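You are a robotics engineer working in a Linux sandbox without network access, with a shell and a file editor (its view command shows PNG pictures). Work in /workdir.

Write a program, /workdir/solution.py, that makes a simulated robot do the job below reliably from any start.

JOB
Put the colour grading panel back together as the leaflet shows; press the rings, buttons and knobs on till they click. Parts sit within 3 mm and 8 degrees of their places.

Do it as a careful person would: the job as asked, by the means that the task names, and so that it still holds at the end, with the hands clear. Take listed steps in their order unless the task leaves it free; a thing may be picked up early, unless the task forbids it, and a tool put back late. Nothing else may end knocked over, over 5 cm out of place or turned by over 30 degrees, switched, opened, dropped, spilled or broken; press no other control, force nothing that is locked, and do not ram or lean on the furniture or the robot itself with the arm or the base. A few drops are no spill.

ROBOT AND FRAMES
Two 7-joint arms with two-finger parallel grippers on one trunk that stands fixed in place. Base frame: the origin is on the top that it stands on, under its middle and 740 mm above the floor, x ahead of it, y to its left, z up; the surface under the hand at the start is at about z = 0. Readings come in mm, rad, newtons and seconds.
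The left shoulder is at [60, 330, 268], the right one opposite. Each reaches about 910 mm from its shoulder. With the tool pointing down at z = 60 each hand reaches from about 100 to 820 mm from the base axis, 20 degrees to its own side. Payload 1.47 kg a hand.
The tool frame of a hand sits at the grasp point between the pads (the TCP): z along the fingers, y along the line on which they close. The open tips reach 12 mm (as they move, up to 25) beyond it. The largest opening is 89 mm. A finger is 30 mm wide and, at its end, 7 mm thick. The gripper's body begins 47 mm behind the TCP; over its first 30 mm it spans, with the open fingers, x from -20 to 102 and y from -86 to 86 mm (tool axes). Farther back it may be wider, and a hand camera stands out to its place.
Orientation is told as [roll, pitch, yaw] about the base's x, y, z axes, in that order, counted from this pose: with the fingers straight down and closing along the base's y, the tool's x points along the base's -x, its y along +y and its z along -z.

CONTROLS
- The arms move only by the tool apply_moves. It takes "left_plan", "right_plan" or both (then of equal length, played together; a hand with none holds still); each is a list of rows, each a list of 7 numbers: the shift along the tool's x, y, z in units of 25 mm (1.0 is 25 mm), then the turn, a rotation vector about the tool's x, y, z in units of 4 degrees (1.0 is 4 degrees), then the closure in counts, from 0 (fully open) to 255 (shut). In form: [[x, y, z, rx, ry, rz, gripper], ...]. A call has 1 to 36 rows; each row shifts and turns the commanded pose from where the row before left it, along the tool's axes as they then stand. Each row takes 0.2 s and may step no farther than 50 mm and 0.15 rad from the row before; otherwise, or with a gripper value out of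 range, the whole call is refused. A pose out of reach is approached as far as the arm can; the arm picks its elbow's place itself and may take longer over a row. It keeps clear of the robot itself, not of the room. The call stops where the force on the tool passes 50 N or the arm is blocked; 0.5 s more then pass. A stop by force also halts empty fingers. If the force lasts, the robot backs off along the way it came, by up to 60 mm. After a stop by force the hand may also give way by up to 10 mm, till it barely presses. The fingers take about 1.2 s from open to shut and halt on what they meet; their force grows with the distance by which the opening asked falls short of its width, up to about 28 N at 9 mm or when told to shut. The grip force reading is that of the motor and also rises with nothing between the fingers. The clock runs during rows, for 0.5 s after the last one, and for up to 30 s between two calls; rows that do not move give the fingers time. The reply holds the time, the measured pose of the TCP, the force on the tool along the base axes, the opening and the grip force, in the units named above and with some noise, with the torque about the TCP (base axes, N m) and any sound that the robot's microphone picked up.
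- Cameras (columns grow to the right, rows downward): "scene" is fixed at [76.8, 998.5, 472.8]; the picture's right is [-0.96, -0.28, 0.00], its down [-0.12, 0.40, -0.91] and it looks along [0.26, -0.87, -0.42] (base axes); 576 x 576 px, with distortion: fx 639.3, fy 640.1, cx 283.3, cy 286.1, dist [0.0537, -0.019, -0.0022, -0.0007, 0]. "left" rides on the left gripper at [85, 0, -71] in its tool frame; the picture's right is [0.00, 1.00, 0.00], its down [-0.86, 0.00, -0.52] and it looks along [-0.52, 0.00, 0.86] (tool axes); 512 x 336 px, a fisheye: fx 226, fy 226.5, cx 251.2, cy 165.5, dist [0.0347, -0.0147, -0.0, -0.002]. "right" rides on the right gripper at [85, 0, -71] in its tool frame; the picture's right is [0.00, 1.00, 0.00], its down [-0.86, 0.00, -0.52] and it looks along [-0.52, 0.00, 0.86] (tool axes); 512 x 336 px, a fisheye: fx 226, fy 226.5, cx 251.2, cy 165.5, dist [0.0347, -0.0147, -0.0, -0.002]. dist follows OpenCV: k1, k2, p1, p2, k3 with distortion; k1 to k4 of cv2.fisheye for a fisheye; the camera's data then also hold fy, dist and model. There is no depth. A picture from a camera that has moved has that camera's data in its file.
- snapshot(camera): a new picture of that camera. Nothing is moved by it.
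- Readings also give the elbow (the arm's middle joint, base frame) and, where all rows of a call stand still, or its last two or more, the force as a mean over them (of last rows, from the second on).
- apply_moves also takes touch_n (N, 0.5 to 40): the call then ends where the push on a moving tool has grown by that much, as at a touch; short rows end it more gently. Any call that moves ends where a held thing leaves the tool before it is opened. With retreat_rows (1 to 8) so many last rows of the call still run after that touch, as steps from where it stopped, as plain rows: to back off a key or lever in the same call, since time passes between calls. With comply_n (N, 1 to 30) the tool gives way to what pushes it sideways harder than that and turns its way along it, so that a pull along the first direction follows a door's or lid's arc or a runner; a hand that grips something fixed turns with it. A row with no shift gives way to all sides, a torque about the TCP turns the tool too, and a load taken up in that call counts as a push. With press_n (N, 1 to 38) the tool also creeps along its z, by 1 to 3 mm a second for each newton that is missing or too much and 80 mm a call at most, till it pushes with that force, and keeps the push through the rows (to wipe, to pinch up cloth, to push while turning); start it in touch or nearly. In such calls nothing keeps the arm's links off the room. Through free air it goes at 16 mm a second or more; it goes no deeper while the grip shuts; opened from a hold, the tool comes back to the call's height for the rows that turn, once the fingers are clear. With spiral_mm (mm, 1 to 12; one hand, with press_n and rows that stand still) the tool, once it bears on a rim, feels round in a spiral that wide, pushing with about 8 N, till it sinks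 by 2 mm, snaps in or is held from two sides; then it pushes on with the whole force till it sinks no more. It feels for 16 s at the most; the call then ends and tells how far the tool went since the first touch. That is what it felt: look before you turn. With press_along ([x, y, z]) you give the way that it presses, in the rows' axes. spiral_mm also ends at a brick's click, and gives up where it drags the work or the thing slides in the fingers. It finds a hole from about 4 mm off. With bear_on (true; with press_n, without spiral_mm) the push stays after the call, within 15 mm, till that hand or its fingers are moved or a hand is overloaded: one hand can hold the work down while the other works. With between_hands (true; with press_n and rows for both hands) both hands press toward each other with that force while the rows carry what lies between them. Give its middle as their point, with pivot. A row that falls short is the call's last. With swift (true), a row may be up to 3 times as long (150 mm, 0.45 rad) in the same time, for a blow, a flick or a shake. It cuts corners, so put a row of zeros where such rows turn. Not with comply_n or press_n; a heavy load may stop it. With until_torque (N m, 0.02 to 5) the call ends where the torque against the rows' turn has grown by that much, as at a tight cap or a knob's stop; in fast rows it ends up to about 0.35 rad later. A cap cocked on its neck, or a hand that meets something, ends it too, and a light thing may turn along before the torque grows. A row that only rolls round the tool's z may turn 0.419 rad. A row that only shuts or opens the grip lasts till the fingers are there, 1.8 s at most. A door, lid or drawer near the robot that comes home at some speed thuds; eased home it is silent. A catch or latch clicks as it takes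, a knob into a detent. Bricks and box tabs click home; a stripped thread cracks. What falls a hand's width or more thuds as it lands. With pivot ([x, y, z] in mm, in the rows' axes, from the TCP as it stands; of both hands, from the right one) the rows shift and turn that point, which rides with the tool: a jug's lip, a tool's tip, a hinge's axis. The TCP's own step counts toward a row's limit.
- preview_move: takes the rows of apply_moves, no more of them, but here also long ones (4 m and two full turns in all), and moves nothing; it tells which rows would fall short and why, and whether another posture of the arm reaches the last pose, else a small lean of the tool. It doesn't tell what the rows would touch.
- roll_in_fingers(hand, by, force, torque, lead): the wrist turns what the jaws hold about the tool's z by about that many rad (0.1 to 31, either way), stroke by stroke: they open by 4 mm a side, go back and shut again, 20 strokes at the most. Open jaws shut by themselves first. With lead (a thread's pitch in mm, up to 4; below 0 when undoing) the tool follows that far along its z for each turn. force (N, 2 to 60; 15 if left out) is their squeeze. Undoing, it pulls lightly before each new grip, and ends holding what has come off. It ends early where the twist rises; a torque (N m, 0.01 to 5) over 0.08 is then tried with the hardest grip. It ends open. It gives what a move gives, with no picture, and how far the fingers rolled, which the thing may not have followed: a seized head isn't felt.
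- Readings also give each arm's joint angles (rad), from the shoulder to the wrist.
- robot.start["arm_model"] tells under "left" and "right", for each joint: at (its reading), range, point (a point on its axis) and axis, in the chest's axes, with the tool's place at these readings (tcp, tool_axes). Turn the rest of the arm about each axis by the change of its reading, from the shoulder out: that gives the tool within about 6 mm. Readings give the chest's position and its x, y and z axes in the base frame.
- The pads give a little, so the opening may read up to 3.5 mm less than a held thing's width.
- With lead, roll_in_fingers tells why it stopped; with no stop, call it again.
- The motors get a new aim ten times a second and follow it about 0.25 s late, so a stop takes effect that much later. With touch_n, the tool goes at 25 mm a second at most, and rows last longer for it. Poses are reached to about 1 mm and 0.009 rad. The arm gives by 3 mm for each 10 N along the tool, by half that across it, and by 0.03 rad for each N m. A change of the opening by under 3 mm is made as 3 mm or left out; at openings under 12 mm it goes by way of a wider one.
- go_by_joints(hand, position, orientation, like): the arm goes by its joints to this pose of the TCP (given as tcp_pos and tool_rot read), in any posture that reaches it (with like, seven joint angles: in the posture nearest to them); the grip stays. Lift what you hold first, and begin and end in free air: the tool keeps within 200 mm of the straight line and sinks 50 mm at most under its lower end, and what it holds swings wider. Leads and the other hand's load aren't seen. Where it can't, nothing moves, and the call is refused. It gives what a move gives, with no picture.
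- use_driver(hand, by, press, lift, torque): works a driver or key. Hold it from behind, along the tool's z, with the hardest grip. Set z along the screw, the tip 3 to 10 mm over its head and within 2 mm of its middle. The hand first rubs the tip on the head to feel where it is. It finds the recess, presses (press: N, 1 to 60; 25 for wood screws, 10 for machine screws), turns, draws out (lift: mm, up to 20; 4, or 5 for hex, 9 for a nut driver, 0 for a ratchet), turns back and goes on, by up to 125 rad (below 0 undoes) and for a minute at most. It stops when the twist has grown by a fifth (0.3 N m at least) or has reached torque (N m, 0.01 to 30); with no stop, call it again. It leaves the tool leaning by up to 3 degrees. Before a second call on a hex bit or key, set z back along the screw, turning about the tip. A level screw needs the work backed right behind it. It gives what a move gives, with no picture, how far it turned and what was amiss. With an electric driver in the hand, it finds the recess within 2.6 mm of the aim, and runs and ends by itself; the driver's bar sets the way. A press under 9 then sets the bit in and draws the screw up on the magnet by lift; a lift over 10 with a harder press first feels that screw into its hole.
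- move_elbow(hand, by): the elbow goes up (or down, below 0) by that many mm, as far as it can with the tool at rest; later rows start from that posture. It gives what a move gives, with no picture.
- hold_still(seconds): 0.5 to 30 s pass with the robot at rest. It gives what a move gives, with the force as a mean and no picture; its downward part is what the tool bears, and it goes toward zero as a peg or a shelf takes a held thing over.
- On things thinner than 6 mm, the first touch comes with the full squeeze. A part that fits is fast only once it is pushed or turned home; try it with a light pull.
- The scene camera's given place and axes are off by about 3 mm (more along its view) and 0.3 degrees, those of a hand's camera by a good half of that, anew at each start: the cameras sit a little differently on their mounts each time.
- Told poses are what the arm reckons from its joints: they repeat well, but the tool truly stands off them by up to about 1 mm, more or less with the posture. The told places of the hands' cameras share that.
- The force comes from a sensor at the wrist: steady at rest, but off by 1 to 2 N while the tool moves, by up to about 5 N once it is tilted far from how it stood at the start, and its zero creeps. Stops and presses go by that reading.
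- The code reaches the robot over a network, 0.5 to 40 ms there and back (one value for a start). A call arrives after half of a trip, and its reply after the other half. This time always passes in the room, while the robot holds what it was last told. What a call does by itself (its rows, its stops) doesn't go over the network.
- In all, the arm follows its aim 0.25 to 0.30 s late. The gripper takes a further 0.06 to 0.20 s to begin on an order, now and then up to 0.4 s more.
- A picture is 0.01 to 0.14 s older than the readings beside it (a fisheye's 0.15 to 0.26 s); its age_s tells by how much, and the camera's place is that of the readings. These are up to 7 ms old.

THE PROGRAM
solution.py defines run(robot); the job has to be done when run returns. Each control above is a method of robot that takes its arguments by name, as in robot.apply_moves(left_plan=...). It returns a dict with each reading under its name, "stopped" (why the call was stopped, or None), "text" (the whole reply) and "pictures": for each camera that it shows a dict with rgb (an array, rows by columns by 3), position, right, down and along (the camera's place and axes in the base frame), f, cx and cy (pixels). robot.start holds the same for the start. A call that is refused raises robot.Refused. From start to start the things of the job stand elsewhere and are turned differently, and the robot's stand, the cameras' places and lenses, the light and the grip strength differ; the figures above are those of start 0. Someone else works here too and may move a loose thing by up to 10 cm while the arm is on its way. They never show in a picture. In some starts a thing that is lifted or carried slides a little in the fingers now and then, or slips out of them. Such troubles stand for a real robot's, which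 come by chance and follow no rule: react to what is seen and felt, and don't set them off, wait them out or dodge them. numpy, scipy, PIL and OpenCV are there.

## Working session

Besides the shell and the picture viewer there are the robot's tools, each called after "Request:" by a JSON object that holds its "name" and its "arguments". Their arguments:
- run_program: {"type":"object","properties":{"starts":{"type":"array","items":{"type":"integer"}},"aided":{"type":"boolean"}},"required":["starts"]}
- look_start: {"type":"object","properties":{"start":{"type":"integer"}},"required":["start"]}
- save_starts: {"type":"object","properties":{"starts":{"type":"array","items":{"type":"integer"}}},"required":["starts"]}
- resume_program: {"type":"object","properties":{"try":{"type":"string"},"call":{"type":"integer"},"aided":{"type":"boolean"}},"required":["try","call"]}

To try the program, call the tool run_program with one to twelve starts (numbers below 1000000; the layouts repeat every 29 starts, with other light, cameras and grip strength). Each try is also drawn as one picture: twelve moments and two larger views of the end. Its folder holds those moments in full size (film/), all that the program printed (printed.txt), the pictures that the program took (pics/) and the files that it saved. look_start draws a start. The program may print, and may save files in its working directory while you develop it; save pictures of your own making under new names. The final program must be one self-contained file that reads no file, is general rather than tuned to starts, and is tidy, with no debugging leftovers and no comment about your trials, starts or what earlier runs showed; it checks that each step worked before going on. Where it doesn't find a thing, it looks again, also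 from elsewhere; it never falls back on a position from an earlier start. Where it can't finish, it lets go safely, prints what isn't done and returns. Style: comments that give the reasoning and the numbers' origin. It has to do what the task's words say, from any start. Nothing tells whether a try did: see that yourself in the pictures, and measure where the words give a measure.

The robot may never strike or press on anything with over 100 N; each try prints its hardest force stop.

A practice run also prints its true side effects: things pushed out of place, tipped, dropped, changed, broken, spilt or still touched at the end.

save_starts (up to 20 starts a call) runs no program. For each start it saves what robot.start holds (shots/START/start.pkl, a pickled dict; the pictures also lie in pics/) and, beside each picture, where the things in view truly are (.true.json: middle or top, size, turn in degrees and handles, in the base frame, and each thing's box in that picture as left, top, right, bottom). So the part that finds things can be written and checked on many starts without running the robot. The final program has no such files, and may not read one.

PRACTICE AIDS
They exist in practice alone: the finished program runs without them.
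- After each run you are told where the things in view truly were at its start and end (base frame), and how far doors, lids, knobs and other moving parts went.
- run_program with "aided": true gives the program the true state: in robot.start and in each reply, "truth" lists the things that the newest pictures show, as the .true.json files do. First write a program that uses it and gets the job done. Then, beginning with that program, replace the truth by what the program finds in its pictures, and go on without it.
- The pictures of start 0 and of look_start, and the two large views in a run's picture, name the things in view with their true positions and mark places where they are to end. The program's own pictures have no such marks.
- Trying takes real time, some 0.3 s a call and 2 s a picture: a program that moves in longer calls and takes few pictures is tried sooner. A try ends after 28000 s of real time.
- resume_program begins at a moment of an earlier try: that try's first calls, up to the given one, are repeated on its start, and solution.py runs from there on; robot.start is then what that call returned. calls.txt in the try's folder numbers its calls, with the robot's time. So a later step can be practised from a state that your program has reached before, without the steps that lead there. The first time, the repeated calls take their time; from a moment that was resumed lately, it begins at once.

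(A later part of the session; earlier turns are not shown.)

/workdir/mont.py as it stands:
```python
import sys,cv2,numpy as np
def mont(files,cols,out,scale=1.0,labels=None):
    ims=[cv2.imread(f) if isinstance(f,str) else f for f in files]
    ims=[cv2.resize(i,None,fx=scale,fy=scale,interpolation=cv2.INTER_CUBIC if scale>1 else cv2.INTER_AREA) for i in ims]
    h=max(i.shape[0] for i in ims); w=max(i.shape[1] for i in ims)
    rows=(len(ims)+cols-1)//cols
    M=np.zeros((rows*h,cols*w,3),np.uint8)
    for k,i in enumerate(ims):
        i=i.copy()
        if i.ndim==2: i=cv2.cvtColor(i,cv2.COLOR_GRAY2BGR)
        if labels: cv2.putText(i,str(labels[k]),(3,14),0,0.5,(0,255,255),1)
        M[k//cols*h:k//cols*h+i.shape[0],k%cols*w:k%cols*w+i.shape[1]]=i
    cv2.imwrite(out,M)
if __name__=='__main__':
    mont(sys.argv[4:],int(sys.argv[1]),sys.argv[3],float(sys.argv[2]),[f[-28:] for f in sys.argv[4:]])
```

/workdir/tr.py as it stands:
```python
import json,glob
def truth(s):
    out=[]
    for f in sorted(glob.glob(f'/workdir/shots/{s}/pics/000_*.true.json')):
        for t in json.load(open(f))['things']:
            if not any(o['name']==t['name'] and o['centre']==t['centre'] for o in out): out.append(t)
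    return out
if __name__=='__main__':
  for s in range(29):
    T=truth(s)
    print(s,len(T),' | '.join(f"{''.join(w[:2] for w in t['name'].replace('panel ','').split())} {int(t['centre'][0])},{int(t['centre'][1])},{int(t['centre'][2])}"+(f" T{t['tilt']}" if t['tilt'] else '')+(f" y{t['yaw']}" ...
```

Request:
{"name": "run_program", "arguments": {"starts": [7,18,19,6,9,10,11,13,14,17,20,21], "aided": true}}

```text
start 7: the program ran to its end; ended at 760 s after 489 calls; force stops 0; side effects: none; picture: runs/015_start7/film.png
truly, at the start (base frame, mm): grading panel middle [340.0, 50.0, 33.0], turned -90.0 degrees; teal trackball middle [192.0, 191.0, 32.0], turned -79.0 degrees; white trackball middle [445.0, 295.0, 33.0], turned -90.0 degrees; orange trackball middle [275.0, 295.0, 33.0], turned -90.0 degrees; trackball ring middle [311.0, 381.0, 17.0], turned -84.0 degrees; trackball ring middle [360.0, 295.0, 17.0], turned -90.0 degrees; trackball ring middle [450.0, 385.0, 17.0], turned -90.0 degrees; silver panel knob middle [542.0, -254.0, 13.0], turned 170.0 degrees; silver panel knob middle [360.0, -187.0, 19.0], turned -136.0 degrees; red panel knob middle [489.0, -395.0, 10.0], turned -177.0 degrees; green panel knob middle [256.0, -266.0, 19.0], turned -124.0 degrees; blue panel knob middle [399.0, -397.0, 10.0], turned -179.0 degrees; silver panel knob middle [407.0, -202.0, 19.0], turned -46.0 degrees; white panel button middle [298.0, -151.0, 16.0], turned -143.0 degrees; yellow panel button middle [201.0, -266.0, 16.0], turned 88.0 degrees; red panel button middle [286.0, -362.0, 16.0], turned 50.0 degrees
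truly, at the end (base frame, mm): grading panel middle [338.0, 48.0, 33.0], turned -90.0 degrees; teal trackball middle [293.0, 162.0, 42.0], turned -58.0 degrees; white trackball middle [292.0, 47.0, 42.0], turned -93.0 degrees; orange trackball middle [291.0, -67.0, 42.0], turned -176.0 degrees; trackball ring middle [292.0, 48.0, 51.0], turned -144.0 degrees; trackball ring middle [291.0, -67.0, 51.0], turned -110.0 degrees; trackball ring middle [293.0, 163.0, 51.0], turned -131.0 degrees; silver panel knob middle [411.0, 187.0, 53.0], turned 67.0 degrees; silver panel knob middle [410.0, 131.0, 53.0], turned -96.0 degrees; red panel knob middle [410.0, 75.0, 53.0], turned 10.0 degrees; green panel knob middle [410.0, 19.0, 53.0], turned -83.0 degrees; blue panel knob middle [409.0, -37.0, 53.0], turned 31.0 degrees; silver panel knob middle [409.0, -93.0, 53.0], turned 73.0 degrees; white panel button middle [359.0, -64.0, 51.0], turned -90.0 degrees; yellow panel button middle [360.0, 104.0, 51.0], turned 89.0 degrees; red panel button middle [360.0, 48.0, 51.0], turned -1.0 degrees
blue knob: the blue knob has slipped out of the fingers
The panel is put together.
clock 760 calls 489 pics 96 real 1479 cpu 36

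start 18: the program ran to its end; ended at 1063 s after 956 calls; force stops 0; side effects: none; picture: runs/015_start18/film.png
truly, at the start (base frame, mm): grading panel middle [340.0, 100.0, 33.0], turned -90.0 degrees; teal trackball middle [360.0, 435.0, 33.0], turned -90.0 degrees; white trackball middle [445.0, 345.0, 33.0], turned -90.0 degrees; orange trackball middle [237.0, 324.0, 32.0], turned -40.0 degrees; trackball ring middle [270.0, 435.0, 17.0], turned -90.0 degrees; trackball ring middle [360.0, 345.0, 17.0], turned -90.0 degrees; trackball ring middle [183.0, 232.0, 15.0], turned -104.0 degrees; silver panel knob middle [480.0, -154.0, 19.0], turned -152.0 degrees; silver panel knob middle [522.0, -223.0, 19.0], turned -57.0 degrees; red panel knob middle [527.0, -139.0, 19.0], turned -133.0 degrees; green panel knob middle [270.0, -351.0, 9.0], turned 60.0 degrees; blue panel knob middle [446.0, -233.0, 19.0], turned 99.0 degrees; silver panel knob middle [368.0, -231.0, 19.0], turned -43.0 degrees; white panel button middle [185.0, -330.0, 10.0], turned 158.0 degrees; yellow panel button middle [219.0, -274.0, 16.0], turned -171.0 degrees; red panel button middle [136.0, -199.0, 6.0], turned -126.0 degrees
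truly, at the end (base frame, mm): grading panel middle [340.0, 100.0, 33.0], turned -90.0 degrees; teal trackball middle [294.0, 215.0, 42.0], turned -49.0 degrees; white trackball middle [293.0, 100.0, 42.0], turned -45.0 degrees; orange trackball middle [294.0, -15.0, 42.0], turned -78.0 degrees; trackball ring middle [294.0, 215.0, 51.0], turned 170.0 degrees; trackball ring middle [294.0, 100.0, 51.0], turned -150.0 degrees; trackball ring middle [293.0, -15.0, 51.0], turned -140.0 degrees; silver panel knob middle [411.0, -41.0, 53.0], turned -31.0 degrees; silver panel knob middle [412.0, 239.0, 53.0], turned 43.0 degrees; red panel knob middle [412.0, 127.0, 53.0], turned -34.0 degrees; green panel knob middle [412.0, 71.0, 53.0], turned 120.0 degrees; blue panel knob middle [412.0, 15.0, 53.0], turned 160.0 degrees; silver panel knob middle [412.0, 183.0, 53.0], turned 91.0 degrees; white panel button middle [183.0, -334.0, 6.0], turned 157.0 degrees; yellow panel button middle [362.0, 156.0, 51.0], turned 180.0 degrees; red panel button middle [362.0, 100.0, 51.0], turned 90.0 degrees
white button: the right hand finds no way there
white button: the left hand finds no way there
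white button: the right hand finds no way there
white button: the left hand finds no way there
white button: the right hand finds no way there
white button: the left hand finds no way there
white button: the right hand finds no way there
white button: the left hand finds no way there
white button: the right hand finds no way there
white button: the right hand finds no way there
white button: the left hand finds no way there
white button: the right hand finds no way there
white button: the left hand finds no way there
white button: the right hand finds no way there
white button: the left hand finds no way there
white button: the right hand finds no way there
white button: the left hand finds no way there
white button: the right hand finds no way there
white button: the right hand finds no way there
white button: the left hand finds no way there
white button: the right hand finds no way there
white button: the left hand finds no way there
white button: the right hand finds no way there
white button: the left hand finds no way there
white button: the right hand finds no way there
white button: the left hand fell short of its goal
white button: the left hand finds no way there
silver knob: the silver knob has slipped out of the fingers
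Not done: white button
clock 1063 calls 956 pics 146 real 1926 cpu 94

start 19: the program ran to its end; ended at 1522 s after 1005 calls; force stops 0; side effects: none; picture: runs/015_start19/film.png
truly, at the start (base frame, mm): grading panel middle [339.0, -53.0, 33.0], turned -176.0 degrees; teal trackball middle [360.0, 235.0, 33.0], turned -90.0 degrees; white trackball middle [445.0, 145.0, 33.0], turned -90.0 degrees; orange trackball middle [215.0, 130.0, 32.0], turned -152.0 degrees; trackball ring middle [270.0, 235.0, 17.0], turned -90.0 degrees; trackball ring middle [360.0, 145.0, 17.0], turned -90.0 degrees; trackball ring middle [434.0, 253.0, 17.0], turned -100.0 degrees; silver panel knob middle [484.0, -505.0, 19.0], turned -157.0 degrees; silver panel knob middle [382.0, -394.0, 19.0], turned -77.0 degrees; red panel knob middle [510.0, -398.0, 19.0], turned -25.0 degrees; green panel knob middle [173.0, -418.0, 9.0], turned -72.0 degrees; blue panel knob middle [406.0, -499.0, 19.0], turned 157.0 degrees; silver panel knob middle [458.0, -365.0, 19.0], turned -110.0 degrees; white panel button middle [297.0, -486.0, 16.0], turned -19.0 degrees; yellow panel button middle [253.0, -568.0, 6.0], turned 34.0 degrees; red panel button middle [99.0, -500.0, 6.0], turned 160.0 degrees
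truly, at the end (base frame, mm): grading panel middle [338.0, -53.0, 33.0], turned -176.0 degrees; teal trackball middle [450.0, 1.0, 42.0], turned -109.0 degrees; white trackball middle [335.0, -6.0, 42.0], turned -88.0 degrees; orange trackball middle [220.0, -13.0, 42.0], turned -150.0 degrees; trackball ring middle [450.0, 1.0, 51.0], turned -110.0 degrees; trackball ring middle [221.0, -14.0, 51.0], turned -50.0 degrees; trackball ring middle [336.0, -7.0, 51.0], turned -140.0 degrees; silver panel knob middle [483.0, -115.0, 53.0], turned -38.0 degrees; silver panel knob middle [203.0, -133.0, 53.0], turned -37.0 degrees; red panel knob middle [371.0, -123.0, 53.0], turned 94.0 degrees; green panel knob middle [91.0, -371.0, 9.0], turned -72.0 degrees; blue panel knob middle [259.0, -130.0, 53.0], turned 177.0 degrees; silver panel knob middle [427.0, -119.0, 53.0], turned -69.0 degrees; white panel button middle [228.0, -82.0, 51.0], turned 4.0 degrees; yellow panel button middle [396.0, -71.0, 51.0], turned 94.0 degrees; red panel button middle [340.0, -74.0, 51.0], turned 5.0 degrees
green button: the fingers met something on the way down
green button: the fingers met something on the way down
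green button: the fingers met something on the way down
green button: the fingers met something on the way down
green button: the fingers met something on the way down
green button: the fingers met something on the way down
green button: the fingers met something on the way down
green button: the fingers met something on the way down
green button: the fingers met something on the way down
green button: the fingers met something on the way down
green button: the fingers met something on the way down
green button: the fingers met something on the way down
green button: the fingers met something on the way down
green button: the fingers met something on the way down
green button: the fingers met something on the way down
green button: the fingers met something on the way down
green button: the fingers met something on the way down
green button: the fingers met something on the way down
green button: the fingers met something on the way down
green button: the fingers met something on the way down
green knob: the green knob is no longer where it was
Not done: green knob
clock 1522 calls 1005 pics 238 real 2697 cpu 138

start 6: the program ran to its end; ended at 669 s after 435 calls; force stops 0; side effects: none; picture: runs/015_start6/film.png
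truly, at the start (base frame, mm): grading panel middle [340.0, 100.0, 33.0], turned -90.0 degrees; teal trackball middle [360.0, 435.0, 33.0], turned -90.0 degrees; white trackball middle [445.0, 345.0, 33.0], turned -90.0 degrees; orange trackball middle [191.0, 173.0, 32.0], turned -28.0 degrees; trackball ring middle [270.0, 435.0, 17.0], turned -90.0 degrees; trackball ring middle [360.0, 345.0, 17.0], turned -90.0 degrees; trackball ring middle [450.0, 435.0, 17.0], turned -90.0 degrees; silver panel knob middle [398.0, -152.0, 19.0], turned -17.0 degrees; silver panel knob middle [545.0, -234.0, 10.0], turned 90.0 degrees; red panel knob middle [480.0, -262.0, 19.0], turned 114.0 degrees; green panel knob middle [200.0, -160.0, 19.0], turned 2.0 degrees; blue panel knob middle [507.0, -142.0, 19.0], turned 51.0 degrees; silver panel knob middle [471.0, -199.0, 19.0], turned -20.0 degrees; white panel button middle [267.0, -162.0, 16.0], turned 175.0 degrees; yellow panel button middle [303.0, -123.0, 16.0], turned -8.0 degrees; red panel button middle [236.0, -294.0, 16.0], turned 132.0 degrees
truly, at the end (base frame, mm): grading panel middle [338.0, 98.0, 33.0], turned -91.0 degrees; teal trackball middle [294.0, 213.0, 42.0], turned -51.0 degrees; white trackball middle [292.0, 99.0, 42.0], turned -71.0 degrees; orange trackball middle [291.0, -16.0, 42.0], turned 89.0 degrees; trackball ring middle [294.0, 213.0, 51.0], turned 129.0 degrees; trackball ring middle [291.0, -17.0, 51.0], turned -131.0 degrees; trackball ring middle [292.0, 98.0, 51.0], turned -91.0 degrees; silver panel knob middle [411.0, 181.0, 53.0], turned 4.0 degrees; silver panel knob middle [412.0, 237.0, 53.0], turned -73.0 degrees; red panel knob middle [411.0, 125.0, 53.0], turned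 174.0 degrees; green panel knob middle [410.0, 69.0, 53.0], turned 22.0 degrees; blue panel knob middle [409.0, 13.0, 53.0], turned 90.0 degrees; silver panel knob middle [408.0, -43.0, 53.0], turned 101.0 degrees; white panel button middle [359.0, -15.0, 51.0], turned 180.0 degrees; yellow panel button middle [361.0, 153.0, 51.0], turned -1.0 degrees; red panel button middle [360.0, 97.0, 51.0], turned 89.0 degrees
green knob: the green knob is no longer where it was
The panel is put together.
clock 669 calls 435 pics 89 real 1324 cpu 31

start 9: the program ran to its end; ended at 659 s after 433 calls; force stops 0; side effects: none; picture: runs/015_start9/film.png
truly, at the start (base frame, mm): grading panel middle [359.0, 152.0, 33.0], turned 97.0 degrees; teal trackball middle [234.0, 484.0, 32.0], turned 56.0 degrees; white trackball middle [396.0, 392.0, 33.0], turned -91.0 degrees; orange trackball middle [171.0, 252.0, 32.0], turned 63.0 degrees; trackball ring middle [126.0, 168.0, 14.0], turned -90.0 degrees; trackball ring middle [311.0, 393.0, 17.0], turned -91.0 degrees; trackball ring middle [403.0, 482.0, 17.0], turned -91.0 degrees; silver panel knob middle [440.0, -175.0, 19.0], turned -90.0 degrees; silver panel knob middle [377.0, -140.0, 19.0], turned -84.0 degrees; red panel knob middle [284.0, -214.0, 19.0], turned -92.0 degrees; green panel knob middle [162.0, -205.0, 19.0], turned 166.0 degrees; blue panel knob middle [392.0, -262.0, 19.0], turned -112.0 degrees; silver panel knob middle [314.0, -151.0, 19.0], turned 23.0 degrees; white panel button middle [158.0, -98.0, 16.0], turned 164.0 degrees; yellow panel button middle [234.0, -146.0, 16.0], turned -40.0 degrees; red panel button middle [136.0, -54.0, 16.0], turned -79.0 degrees
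truly, at the end (base frame, mm): grading panel middle [358.0, 150.0, 33.0], turned 97.0 degrees; teal trackball middle [417.0, 42.0, 42.0], turned -43.0 degrees; white trackball middle [404.0, 156.0, 42.0], turned -151.0 degrees; orange trackball middle [390.0, 270.0, 42.0], turned -1.0 degrees; trackball ring middle [418.0, 41.0, 51.0], turned -136.0 degrees; trackball ring middle [390.0, 269.0, 51.0], turned -132.0 degrees; trackball ring middle [404.0, 155.0, 51.0], turned -131.0 degrees; silver panel knob middle [297.0, 58.0, 53.0], turned -70.0 degrees; silver panel knob middle [270.0, 280.0, 53.0], turned -42.0 degrees; red panel knob middle [290.0, 113.0, 53.0], turned -9.0 degrees; green panel knob middle [283.0, 169.0, 53.0], turned 131.0 degrees; blue panel knob middle [277.0, 225.0, 53.0], turned -53.0 degrees; silver panel knob middle [304.0, 2.0, 53.0], turned 2.0 degrees; white panel button middle [350.0, 36.0, 51.0], turned 96.0 degrees; yellow panel button middle [343.0, 92.0, 51.0], turned -83.0 degrees; red panel button middle [336.0, 147.0, 51.0], turned -83.0 degrees
The panel is put together.
clock 659 calls 433 pics 89 real 1343 cpu 35

start 10: the program ran to its end; ended at 767 s after 470 calls; force stops 0; side effects: none; picture: runs/015_start10/film.png
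truly, at the start (base frame, mm): grading panel middle [411.0, 196.0, 33.0], turned 83.0 degrees; teal trackball middle [360.0, 535.0, 33.0], turned -90.0 degrees; white trackball middle [445.0, 445.0, 33.0], turned -90.0 degrees; orange trackball middle [197.0, 426.0, 32.0], turned -34.0 degrees; trackball ring middle [222.0, 323.0, 17.0], turned -146.0 degrees; trackball ring middle [360.0, 445.0, 17.0], turned -90.0 degrees; trackball ring middle [450.0, 535.0, 17.0], turned -90.0 degrees; silver panel knob middle [442.0, -38.0, 19.0], turned 3.0 degrees; silver panel knob middle [415.0, -81.0, 19.0], turned 163.0 degrees; red panel knob middle [514.0, -48.0, 19.0], turned -152.0 degrees; green panel knob middle [172.0, -140.0, 10.0], turned -89.0 degrees; blue panel knob middle [337.0, -119.0, 19.0], turned 6.0 degrees; silver panel knob middle [509.0, -115.0, 19.0], turned 100.0 degrees; white panel button middle [199.0, -23.0, 16.0], turned 103.0 degrees; yellow panel button middle [183.0, -73.0, 12.0], turned -151.0 degrees; red panel button middle [303.0, -206.0, 16.0], turned -138.0 degrees
truly, at the end (base frame, mm): grading panel middle [408.0, 194.0, 33.0], turned 83.0 degrees; teal trackball middle [441.0, 74.0, 42.0], turned -173.0 degrees; white trackball middle [454.0, 189.0, 42.0], turned -151.0 degrees; orange trackball middle [468.0, 303.0, 42.0], turned -133.0 degrees; trackball ring middle [454.0, 189.0, 51.0], turned -171.0 degrees; trackball ring middle [440.0, 74.0, 51.0], turned -170.0 degrees; trackball ring middle [468.0, 303.0, 51.0], turned -130.0 degrees; silver panel knob middle [353.0, 342.0, 53.0], turned 20.0 degrees; silver panel knob middle [320.0, 64.0, 53.0], turned 164.0 degrees; red panel knob middle [333.0, 175.0, 53.0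], turned -131.0 degrees; green panel knob middle [340.0, 230.0, 53.0], turned -33.0 degrees; blue panel knob middle [347.0, 286.0, 53.0], turned 45.0 degrees; silver panel knob middle [327.0, 119.0, 53.0], turned 117.0 degrees; white panel button middle [400.0, 308.0, 51.0], turned 83.0 degrees; yellow panel button middle [380.0, 141.0, 51.0], turned 83.0 degrees; red panel button middle [386.0, 197.0, 51.0], turned -97.0 degrees
silver knob: the silver knob has slipped out of the fingers
The panel is put together.
clock 767 calls 470 pics 94 real 1554 cpu 39

start 11: the program ran to its end; ended at 755 s after 444 calls; force stops 0; side effects: none; picture: runs/015_start11/film.png
truly, at the start (base frame, mm): grading panel middle [335.0, 133.0, 32.0], turned 0.0 degrees; teal trackball middle [360.0, 435.0, 33.0], turned -90.0 degrees; white trackball middle [445.0, 345.0, 33.0], turned -90.0 degrees; orange trackball middle [246.0, 312.0, 32.0], turned 1.0 degrees; trackball ring middle [270.0, 435.0, 17.0], turned -90.0 degrees; trackball ring middle [360.0, 345.0, 17.0], turned -90.0 degrees; trackball ring middle [450.0, 435.0, 17.0], turned -90.0 degrees; silver panel knob middle [378.0, -345.0, 10.0], turned -2.0 degrees; silver panel knob middle [494.0, -187.0, 19.0], turned -53.0 degrees; red panel knob middle [437.0, -306.0, 19.0], turned 66.0 degrees; green panel knob middle [166.0, -233.0, 9.0], turned 168.0 degrees; blue panel knob middle [516.0, -134.0, 19.0], turned -46.0 degrees; silver panel knob middle [341.0, -313.0, 19.0], turned -20.0 degrees; white panel button middle [275.0, -302.0, 16.0], turned 28.0 degrees; yellow panel button middle [117.0, -136.0, 6.0], turned -175.0 degrees; red panel button middle [162.0, -128.0, 6.0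], turned -36.0 degrees
truly, at the end (base frame, mm): grading panel middle [332.0, 124.0, 32.0], turned -1.0 degrees; teal trackball middle [215.0, 80.0, 40.0], turned -114.0 degrees; white trackball middle [330.0, 78.0, 41.0], turned 38.0 degrees; orange trackball middle [445.0, 76.0, 42.0], turned 16.0 degrees; trackball ring middle [331.0, 78.0, 50.0], turned -171.0 degrees; trackball ring middle [216.0, 80.0, 49.0], turned -130.0 degrees; trackball ring middle [446.0, 76.0, 51.0], turned -131.0 degrees; silver panel knob middle [193.0, 199.0, 51.0], turned 110.0 degrees; silver panel knob middle [249.0, 198.0, 51.0], turned -32.0 degrees; red panel knob middle [305.0, 197.0, 52.0], turned 104.0 degrees; green panel knob middle [361.0, 196.0, 52.0], turned 91.0 degrees; blue panel knob middle [417.0, 195.0, 53.0], turned -26.0 degrees; silver panel knob middle [473.0, 194.0, 53.0], turned -23.0 degrees; white panel button middle [220.0, 148.0, 49.0], turned -1.0 degrees; yellow panel button middle [276.0, 147.0, 49.0], turned 89.0 degrees; red panel button middle [332.0, 146.0, 50.0], turned -91.0 degrees
The panel is put together.
clock 754 calls 444 pics 88 real 1511 cpu 32

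start 13: the program ran to its end; ended at 696 s after 468 calls; force stops 0; side effects: none; picture: runs/015_start13/film.png
truly, at the start (base frame, mm): grading panel middle [340.0, 100.0, 33.0], turned -90.0 degrees; teal trackball middle [360.0, 435.0, 33.0], turned -90.0 degrees; white trackball middle [445.0, 345.0, 33.0], turned -90.0 degrees; orange trackball middle [275.0, 345.0, 33.0], turned -90.0 degrees; trackball ring middle [270.0, 435.0, 17.0], turned -90.0 degrees; trackball ring middle [360.0, 345.0, 17.0], turned -90.0 degrees; trackball ring middle [453.0, 423.0, 17.0], turned -176.0 degrees; silver panel knob middle [505.0, -309.0, 19.0], turned -9.0 degrees; silver panel knob middle [423.0, -193.0, 19.0], turned -168.0 degrees; red panel knob middle [477.0, -250.0, 19.0], turned 84.0 degrees; green panel knob middle [274.0, -231.0, 19.0], turned -33.0 degrees; blue panel knob middle [505.0, -167.0, 19.0], turned -156.0 degrees; silver panel knob middle [370.0, -261.0, 19.0], turned 57.0 degrees; white panel button middle [184.0, -293.0, 13.0], turned 127.0 degrees; yellow panel button middle [224.0, -305.0, 16.0], turned -177.0 degrees; red panel button middle [138.0, -230.0, 6.0], turned 161.0 degrees
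truly, at the end (base frame, mm): grading panel middle [339.0, 98.0, 33.0], turned -90.0 degrees; teal trackball middle [294.0, 214.0, 42.0], turned -51.0 degrees; white trackball middle [293.0, 98.0, 42.0], turned -70.0 degrees; orange trackball middle [291.0, -17.0, 42.0], turned 179.0 degrees; trackball ring middle [294.0, 214.0, 51.0], turned 169.0 degrees; trackball ring middle [292.0, -16.0, 51.0], turned -32.0 degrees; trackball ring middle [293.0, 99.0, 51.0], turned 123.0 degrees; silver panel knob middle [412.0, 238.0, 53.0], turned 71.0 degrees; silver panel knob middle [409.0, -42.0, 53.0], turned -50.0 degrees; red panel knob middle [411.0, 126.0, 53.0], turned 144.0 degrees; green panel knob middle [410.0, 70.0, 53.0], turned 7.0 degrees; blue panel knob middle [410.0, 14.0, 53.0], turned -116.0 degrees; silver panel knob middle [411.0, 182.0, 53.0], turned 116.0 degrees; white panel button middle [362.0, 210.0, 51.0], turned 90.0 degrees; yellow panel button middle [361.0, 154.0, 51.0], turned 179.0 degrees; red panel button middle [361.0, 98.0, 51.0], turned -1.0 degrees
silver ring: the silver ring has slipped out of the fingers
The panel is put together.
clock 696 calls 468 pics 96 real 1341 cpu 36

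start 14: the program ran to its end; ended at 669 s after 436 calls; force stops 0; side effects: none; picture: runs/015_start14/film.png
truly, at the start (base frame, mm): grading panel middle [340.0, 0.0, 33.0], turned -90.0 degrees; teal trackball middle [208.0, 229.0, 32.0], turned -142.0 degrees; white trackball middle [445.0, 245.0, 33.0], turned -90.0 degrees; orange trackball middle [275.0, 245.0, 33.0], turned -90.0 degrees; trackball ring middle [286.0, 324.0, 17.0], turned -162.0 degrees; trackball ring middle [360.0, 245.0, 17.0], turned -90.0 degrees; trackball ring middle [404.0, 351.0, 17.0], turned 86.0 degrees; silver panel knob middle [393.0, -257.0, 19.0], turned 103.0 degrees; silver panel knob middle [357.0, -402.0, 19.0], turned -22.0 degrees; red panel knob middle [506.0, -242.0, 19.0], turned 110.0 degrees; green panel knob middle [175.0, -402.0, 9.0], turned 2.0 degrees; blue panel knob middle [331.0, -234.0, 19.0], turned -150.0 degrees; silver panel knob middle [460.0, -357.0, 19.0], turned -66.0 degrees; white panel button middle [296.0, -328.0, 16.0], turned -167.0 degrees; yellow panel button middle [154.0, -462.0, 6.0], turned 17.0 degrees; red panel button middle [219.0, -382.0, 16.0], turned 111.0 degrees
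truly, at the end (base frame, mm): grading panel middle [337.0, -1.0, 33.0], turned -91.0 degrees; teal trackball middle [294.0, 114.0, 42.0], turned -123.0 degrees; white trackball middle [291.0, -1.0, 42.0], turned -76.0 degrees; orange trackball middle [288.0, -115.0, 42.0], turned -153.0 degrees; trackball ring middle [293.0, 115.0, 51.0], turned 136.0 degrees; trackball ring middle [289.0, -115.0, 51.0], turned -113.0 degrees; trackball ring middle [291.0, 0.0, 51.0], turned 24.0 degrees; silver panel knob middle [411.0, 82.0, 53.0], turned 145.0 degrees; silver panel knob middle [412.0, 138.0, 53.0], turned 102.0 degrees; red panel knob middle [410.0, 26.0, 53.0], turned 150.0 degrees; green panel knob middle [409.0, -30.0, 53.0], turned 99.0 degrees; blue panel knob middle [408.0, -86.0, 53.0], turned -91.0 degrees; silver panel knob middle [407.0, -142.0, 53.0], turned 31.0 degrees; white panel button middle [357.0, -113.0, 51.0], turned -91.0 degrees; yellow panel button middle [360.0, 55.0, 51.0], turned 89.0 degrees; red panel button middle [359.0, -1.0, 51.0], turned 89.0 degrees
The panel is put together.
clock 668 calls 436 pics 89 real 1305 cpu 33

start 17: the program ran to its end; ended at 951 s after 582 calls; force stops 0; side effects: none; picture: runs/015_start17/film.png
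truly, at the start (base frame, mm): grading panel middle [340.0, 100.0, 33.0], turned -90.0 degrees; teal trackball middle [360.0, 435.0, 33.0], turned -90.0 degrees; white trackball middle [445.0, 345.0, 33.0], turned -90.0 degrees; orange trackball middle [275.0, 345.0, 33.0], turned -90.0 degrees; trackball ring middle [270.0, 435.0, 17.0], turned -90.0 degrees; trackball ring middle [360.0, 345.0, 17.0], turned -90.0 degrees; trackball ring middle [443.0, 448.0, 17.0], turned 29.0 degrees; silver panel knob middle [466.0, -121.0, 19.0], turned 72.0 degrees; silver panel knob middle [337.0, -344.0, 10.0], turned -4.0 degrees; red panel knob middle [387.0, -275.0, 19.0], turned -91.0 degrees; green panel knob middle [165.0, -118.0, 10.0], turned 91.0 degrees; blue panel knob middle [499.0, -272.0, 19.0], turned 74.0 degrees; silver panel knob middle [508.0, -171.0, 19.0], turned -47.0 degrees; white panel button middle [242.0, -304.0, 16.0], turned -29.0 degrees; yellow panel button middle [305.0, -206.0, 16.0], turned -94.0 degrees; red panel button middle [265.0, -171.0, 16.0], turned 108.0 degrees
truly, at the end (base frame, mm): grading panel middle [337.0, 97.0, 33.0], turned -91.0 degrees; teal trackball middle [294.0, 212.0, 42.0], turned -48.0 degrees; white trackball middle [291.0, 97.0, 42.0], turned -71.0 degrees; orange trackball middle [289.0, -17.0, 42.0], turned -172.0 degrees; trackball ring middle [294.0, 213.0, 51.0], turned 169.0 degrees; trackball ring middle [289.0, -17.0, 51.0], turned -111.0 degrees; trackball ring middle [291.0, 98.0, 51.0], turned -33.0 degrees; silver panel knob middle [411.0, 179.0, 53.0], turned 114.0 degrees; silver panel knob middle [412.0, 235.0, 53.0], turned -29.0 degrees; red panel knob middle [410.0, 123.0, 53.0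], turned -32.0 degrees; green panel knob middle [409.0, 67.0, 53.0], turned 32.0 degrees; blue panel knob middle [408.0, 11.0, 53.0], turned 134.0 degrees; silver panel knob middle [407.0, -45.0, 53.0], turned 73.0 degrees; white panel button middle [357.0, -16.0, 51.0], turned -1.0 degrees; yellow panel button middle [361.0, 152.0, 51.0], turned -91.0 degrees; red panel button middle [359.0, 96.0, 51.0], turned -1.0 degrees
white button: the right hand finds no way there
white button: the left hand finds no way there
white button: the right hand finds no way there
white button: the left hand finds no way there
white button: the right hand finds no way there
white button: the left hand finds no way there
white button: the right hand finds no way there
white button: the left hand finds no way there
white button: the right hand finds no way there
white button: the right hand finds no way there
white button: the left hand finds no way there
white button: the right hand finds no way there
white button: the left hand finds no way there
white button: the right hand finds no way there
white button: the left hand finds no way there
white button: the right hand finds no way there
white button: the left hand finds no way there
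white button: the right hand finds no way there
white button: the right hand finds no way there
white button: the left hand finds no way there
white button: the right hand finds no way there
white button: the left hand finds no way there
white button: the right hand finds no way there
white button: the left hand finds no way there
white button: the right hand finds no way there
white button: the left hand finds no way there
white button: the right hand finds no way there
Not done: white button
clock 951 calls 582 pics 101 real 1670 cpu 74

start 20: the program ran to its end; ended at 684 s after 441 calls; force stops 0; side effects: none; picture: runs/015_start20/film.png
truly, at the start (base frame, mm): grading panel middle [340.0, -50.0, 33.0], turned -90.0 degrees; teal trackball middle [360.0, 285.0, 33.0], turned -90.0 degrees; white trackball middle [445.0, 195.0, 33.0], turned -90.0 degrees; orange trackball middle [254.0, 171.0, 32.0], turned -167.0 degrees; trackball ring middle [270.0, 285.0, 17.0], turned -90.0 degrees; trackball ring middle [360.0, 195.0, 17.0], turned -90.0 degrees; trackball ring middle [427.0, 305.0, 17.0], turned 85.0 degrees; silver panel knob middle [512.0, -333.0, 19.0], turned -98.0 degrees; silver panel knob middle [496.0, -375.0, 19.0], turned 114.0 degrees; red panel knob middle [381.0, -301.0, 19.0], turned -22.0 degrees; green panel knob middle [229.0, -490.0, 10.0], turned -180.0 degrees; blue panel knob middle [359.0, -451.0, 19.0], turned 101.0 degrees; silver panel knob middle [446.0, -279.0, 19.0], turned -99.0 degrees; white panel button middle [210.0, -340.0, 16.0], turned 146.0 degrees; yellow panel button middle [249.0, -427.0, 16.0], turned -12.0 degrees; red panel button middle [192.0, -459.0, 16.0], turned -40.0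 degrees
truly, at the end (base frame, mm): grading panel middle [340.0, -52.0, 33.0], turned -90.0 degrees; teal trackball middle [295.0, 64.0, 42.0], turned -70.0 degrees; white trackball middle [293.0, -51.0, 42.0], turned -69.0 degrees; orange trackball middle [293.0, -166.0, 42.0], turned 163.0 degrees; trackball ring middle [294.0, 63.0, 51.0], turned -168.0 degrees; trackball ring middle [293.0, -167.0, 51.0], turned 11.0 degrees; trackball ring middle [294.0, -52.0, 51.0], turned 22.0 degrees; silver panel knob middle [413.0, 87.0, 53.0], turned -17.0 degrees; silver panel knob middle [412.0, 32.0, 53.0], turned 174.0 degrees; red panel knob middle [412.0, -24.0, 53.0], turned 37.0 degrees; green panel knob middle [411.0, -80.0, 53.0], turned 98.0 degrees; blue panel knob middle [411.0, -136.0, 53.0], turned 161.0 degrees; silver panel knob middle [411.0, -192.0, 53.0], turned -16.0 degrees; white panel button middle [362.0, 60.0, 51.0], turned 89.0 degrees; yellow panel button middle [362.0, 4.0, 51.0], turned 90.0 degrees; red panel button middle [362.0, -52.0, 51.0], turned 90.0 degrees
silver ring: the silver ring is no longer where it was
white button: the white button has slipped out of the fingers
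The panel is put together.
clock 684 calls 441 pics 90 real 1348 cpu 36

start 21: the program ran to its end; ended at 685 s after 443 calls; force stops 0; side effects: none; picture: runs/015_start21/film.png
truly, at the start (base frame, mm): grading panel middle [338.0, 2.0, 33.0], turned -90.0 degrees; teal trackball middle [359.0, 337.0, 33.0], turned -90.0 degrees; white trackball middle [444.0, 247.0, 33.0], turned -90.0 degrees; orange trackball middle [235.0, 227.0, 32.0], turned -86.0 degrees; trackball ring middle [282.0, 332.0, 17.0], turned 138.0 degrees; trackball ring middle [359.0, 247.0, 17.0], turned -90.0 degrees; trackball ring middle [449.0, 337.0, 17.0], turned -90.0 degrees; silver panel knob middle [484.0, -387.0, 19.0], turned -58.0 degrees; silver panel knob middle [390.0, -222.0, 19.0], turned 93.0 degrees; red panel knob middle [552.0, -267.0, 10.0], turned 91.0 degrees; green panel knob middle [210.0, -396.0, 19.0], turned 58.0 degrees; blue panel knob middle [435.0, -310.0, 19.0], turned -171.0 degrees; silver panel knob middle [350.0, -390.0, 19.0], turned 2.0 degrees; white panel button middle [119.0, -243.0, 6.0], turned -50.0 degrees; yellow panel button middle [228.0, -308.0, 16.0], turned -73.0 degrees; red panel button middle [249.0, -391.0, 16.0], turned -57.0 degrees
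truly, at the end (base frame, mm): grading panel middle [337.0, 1.0, 33.0], turned -91.0 degrees; teal trackball middle [292.0, 117.0, 42.0], turned -71.0 degrees; white trackball middle [291.0, 1.0, 42.0], turned -90.0 degrees; orange trackball middle [290.0, -113.0, 42.0], turned -126.0 degrees; trackball ring middle [291.0, 1.0, 51.0], turned 58.0 degrees; trackball ring middle [290.0, -114.0, 51.0], turned -132.0 degrees; trackball ring middle [292.0, 116.0, 51.0], turned -151.0 degrees; silver panel knob middle [410.0, 84.0, 53.0], turned 23.0 degrees; silver panel knob middle [411.0, 140.0, 53.0], turned 174.0 degrees; red panel knob middle [409.0, 28.0, 53.0], turned -139.0 degrees; green panel knob middle [409.0, -28.0, 53.0], turned 149.0 degrees; blue panel knob middle [408.0, -84.0, 53.0], turned -51.0 degrees; silver panel knob middle [407.0, -140.0, 53.0], turned 100.0 degrees; white panel button middle [360.0, 112.0, 51.0], turned -90.0 degrees; yellow panel button middle [360.0, 56.0, 51.0], turned -1.0 degrees; red panel button middle [359.0, 0.0, 51.0], turned -91.0 degrees
The panel is put together.
clock 685 calls 443 pics 89 real 1360 cpu 32
```

```bash
cd /workdir && ls && wc -l src/* && cat build.sh ed.py lg.sh && cat x/run.py
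```

```text
__pycache__
build.sh
dev
ed.py
lg.sh
mont.py
pics
runs
shots
solution.py
src
start0
tr.py
v
x
   258 src/a_head.py
   366 src/b_view.py
   319 src/c_fit.py
   202 src/d_find.py
   196 src/e_hand.py
   267 src/f_plan.py
   528 src/g_job.py
  2136 total
#!/bin/bash
cd /workdir; cat src/[a-z]_*.py > solution.py
if [ "$1" = dev ]; then cat dev/hooks.py >> solution.py; shift; for f in "$@"; do cat $f >> solution.py; done; fi
python3 -m py_compile solution.py && wc -l solution.py
def sub(p,a,b,n=1):
    s=open(p).read(); assert s.count(a)>=1,(p,a); assert n!=1 or s.count(a)==1,(p,a,s.count(a)); open(p,'w').write(s.replace(a,b))
def between(p,a,b,new):
    s=open(p).read(); i=s.index(a); j=s.index(b,i) if b else len(s); open(p,'w').write(s[:i]+new+s[j:])
A,B,C,D,E,F,G=['/workdir/src/'+n for n in ('a_head.py','b_view.py','c_fit.py','d_find.py','e_hand.py','f_plan.py','g_job.py')]
H='/workdir/dev/hooks.py'
#!/bin/bash
# lg.sh run_dir from to : compact log
awk -v a=${2:-0} -v b=${3:-99999} '{ if (match($0,/^\[ *[0-9.]+/)) t=substr($0,2,RLENGTH-1)+0; if (t>=a && t<=b) print }' $(ls runs/$1/log.txt 2>/dev/null || echo runs/$1/printed.txt) | grep -v "] go " | grep -v "'touch_n': 4.5.*None$" | sed -e 's/stopped in row [0-9]* ([a-z]* hand): //; s/; the commanded pose.*went since the first touch:/ went/; s/the force on the tool changed by as much as was asked.*heard/TOUCH heard/; s/the force on the tool changed by as much.*/TOUCH/; s/it sank and bears again, or is held from two sides/SANK/; s/ sh0.00 ld0 pr0.00//g; s/([0-9.]*s)$//; s/  */ /g' | cut -c1-${W:-230}
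import sys,glob,pickle,os,time
sys.path.insert(0,'/workdir')
from mont import mont
from tr import truth
for f in sorted(glob.glob('/workdir/src/[a-z]_*.py')): exec(compile(open(f).read(),f,'exec'))
def loadrun(name):
    log=pickle.load(open(f'/workdir/runs/{name}/log.pkl','rb')); cams={'left':Camera(),'right':Camera()}; V=[]; room=None
    for d in log:
        if 'room' in d:
            m,p,l=d['room']; room=Room(Plate(*m,MAT_HALF,MAT_TOP),Plate(*p,PANEL_HALF,PANEL_TOP),Leaflet(*l),[Seat(k,c,uv) for k in KIT for c,uv in zip(KIT[k],SEATS[k])])
            for h in cams: cams[h].mount[:],cams[h].gains[:]=d['cams'][h]
        elif 'rgb' in d:
            v=View(d,d['tcp'],d['R'],d['width'],cams[d['hand']]); v.hand=d['hand']; v.call=d['call']; v.held=d['held'] and Part(*d['held']); v.d=d; V.append(v)
    return V,room
def at(V,call): return min(V,key=lambda v:abs(v.call-call))
def bgr(v): return np.ascontiguousarray(v.rgb[...,::-1].astype(np.uint8))
class FakeRobot:
    def __init__(s,j=0.0):
        s.start={}
        for h,y in (('left',400),('right',-400)):
            s.start.update({h+'_tcp_pos':[330,y,120],h+'_tool_rot':[0,0,np.pi],h+'_grip_width':88,h+'_joint angles':[0,0,0,0,0,0,j]})
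def F(p):
    y,l=yaw_and_lean(p.axes); return f"<{p.point.round(1)} y{np.degrees(y):.0f} l{np.degrees(norm(l)):.0f}>"
import re
def loose_from(name,n=0):
    f=f'/workdir/runs/{name}/log.txt'; f=f if os.path.exists(f) else f.replace('log.txt','printed.txt')
    l=[l for l in open(f) if 'loose:' in l][n]; out=[]
    for c,k,m,t,sh,pr in re.findall(r'<(\w+) (\w+) \[(.*?)\] T(\d+) sh(\S+) ld\S+ pr([-\d.]+)>',l):
        p=Part(k,c,np.array(m.split(),float),turn([np.radians(int(t)),0,0])); p.share=float(sh); p.promise=float(pr); out.append(p)
    return out
def P(p): return p and f"<{p.colour[:3]} {p.kind[:3]} {p.middle.round(1)} T{np.degrees(p.tilt()):.0f} sh{p.share:.2f} ld{p.lead:.0f} pr{p.promise:.2f}>"
def lg(name,a,b,w=230,skip=('shows','] go ')):
    for l in open(f'/workdir/runs/{name}/log.txt'):
        m=re.match(r'\[ *([\d.]+) #(\d+)\]',l)
        if m and a<=int(m[2])<=b and not any(s in l for s in skip):
            l=re.sub(r'\s+',' ',l); l=re.sub(r'\([\d.]+s\)| sh0.00 ld0 pr0.00|stopped in row \d+ \(\w+ hand\): ','',l); print(l[:w])
```

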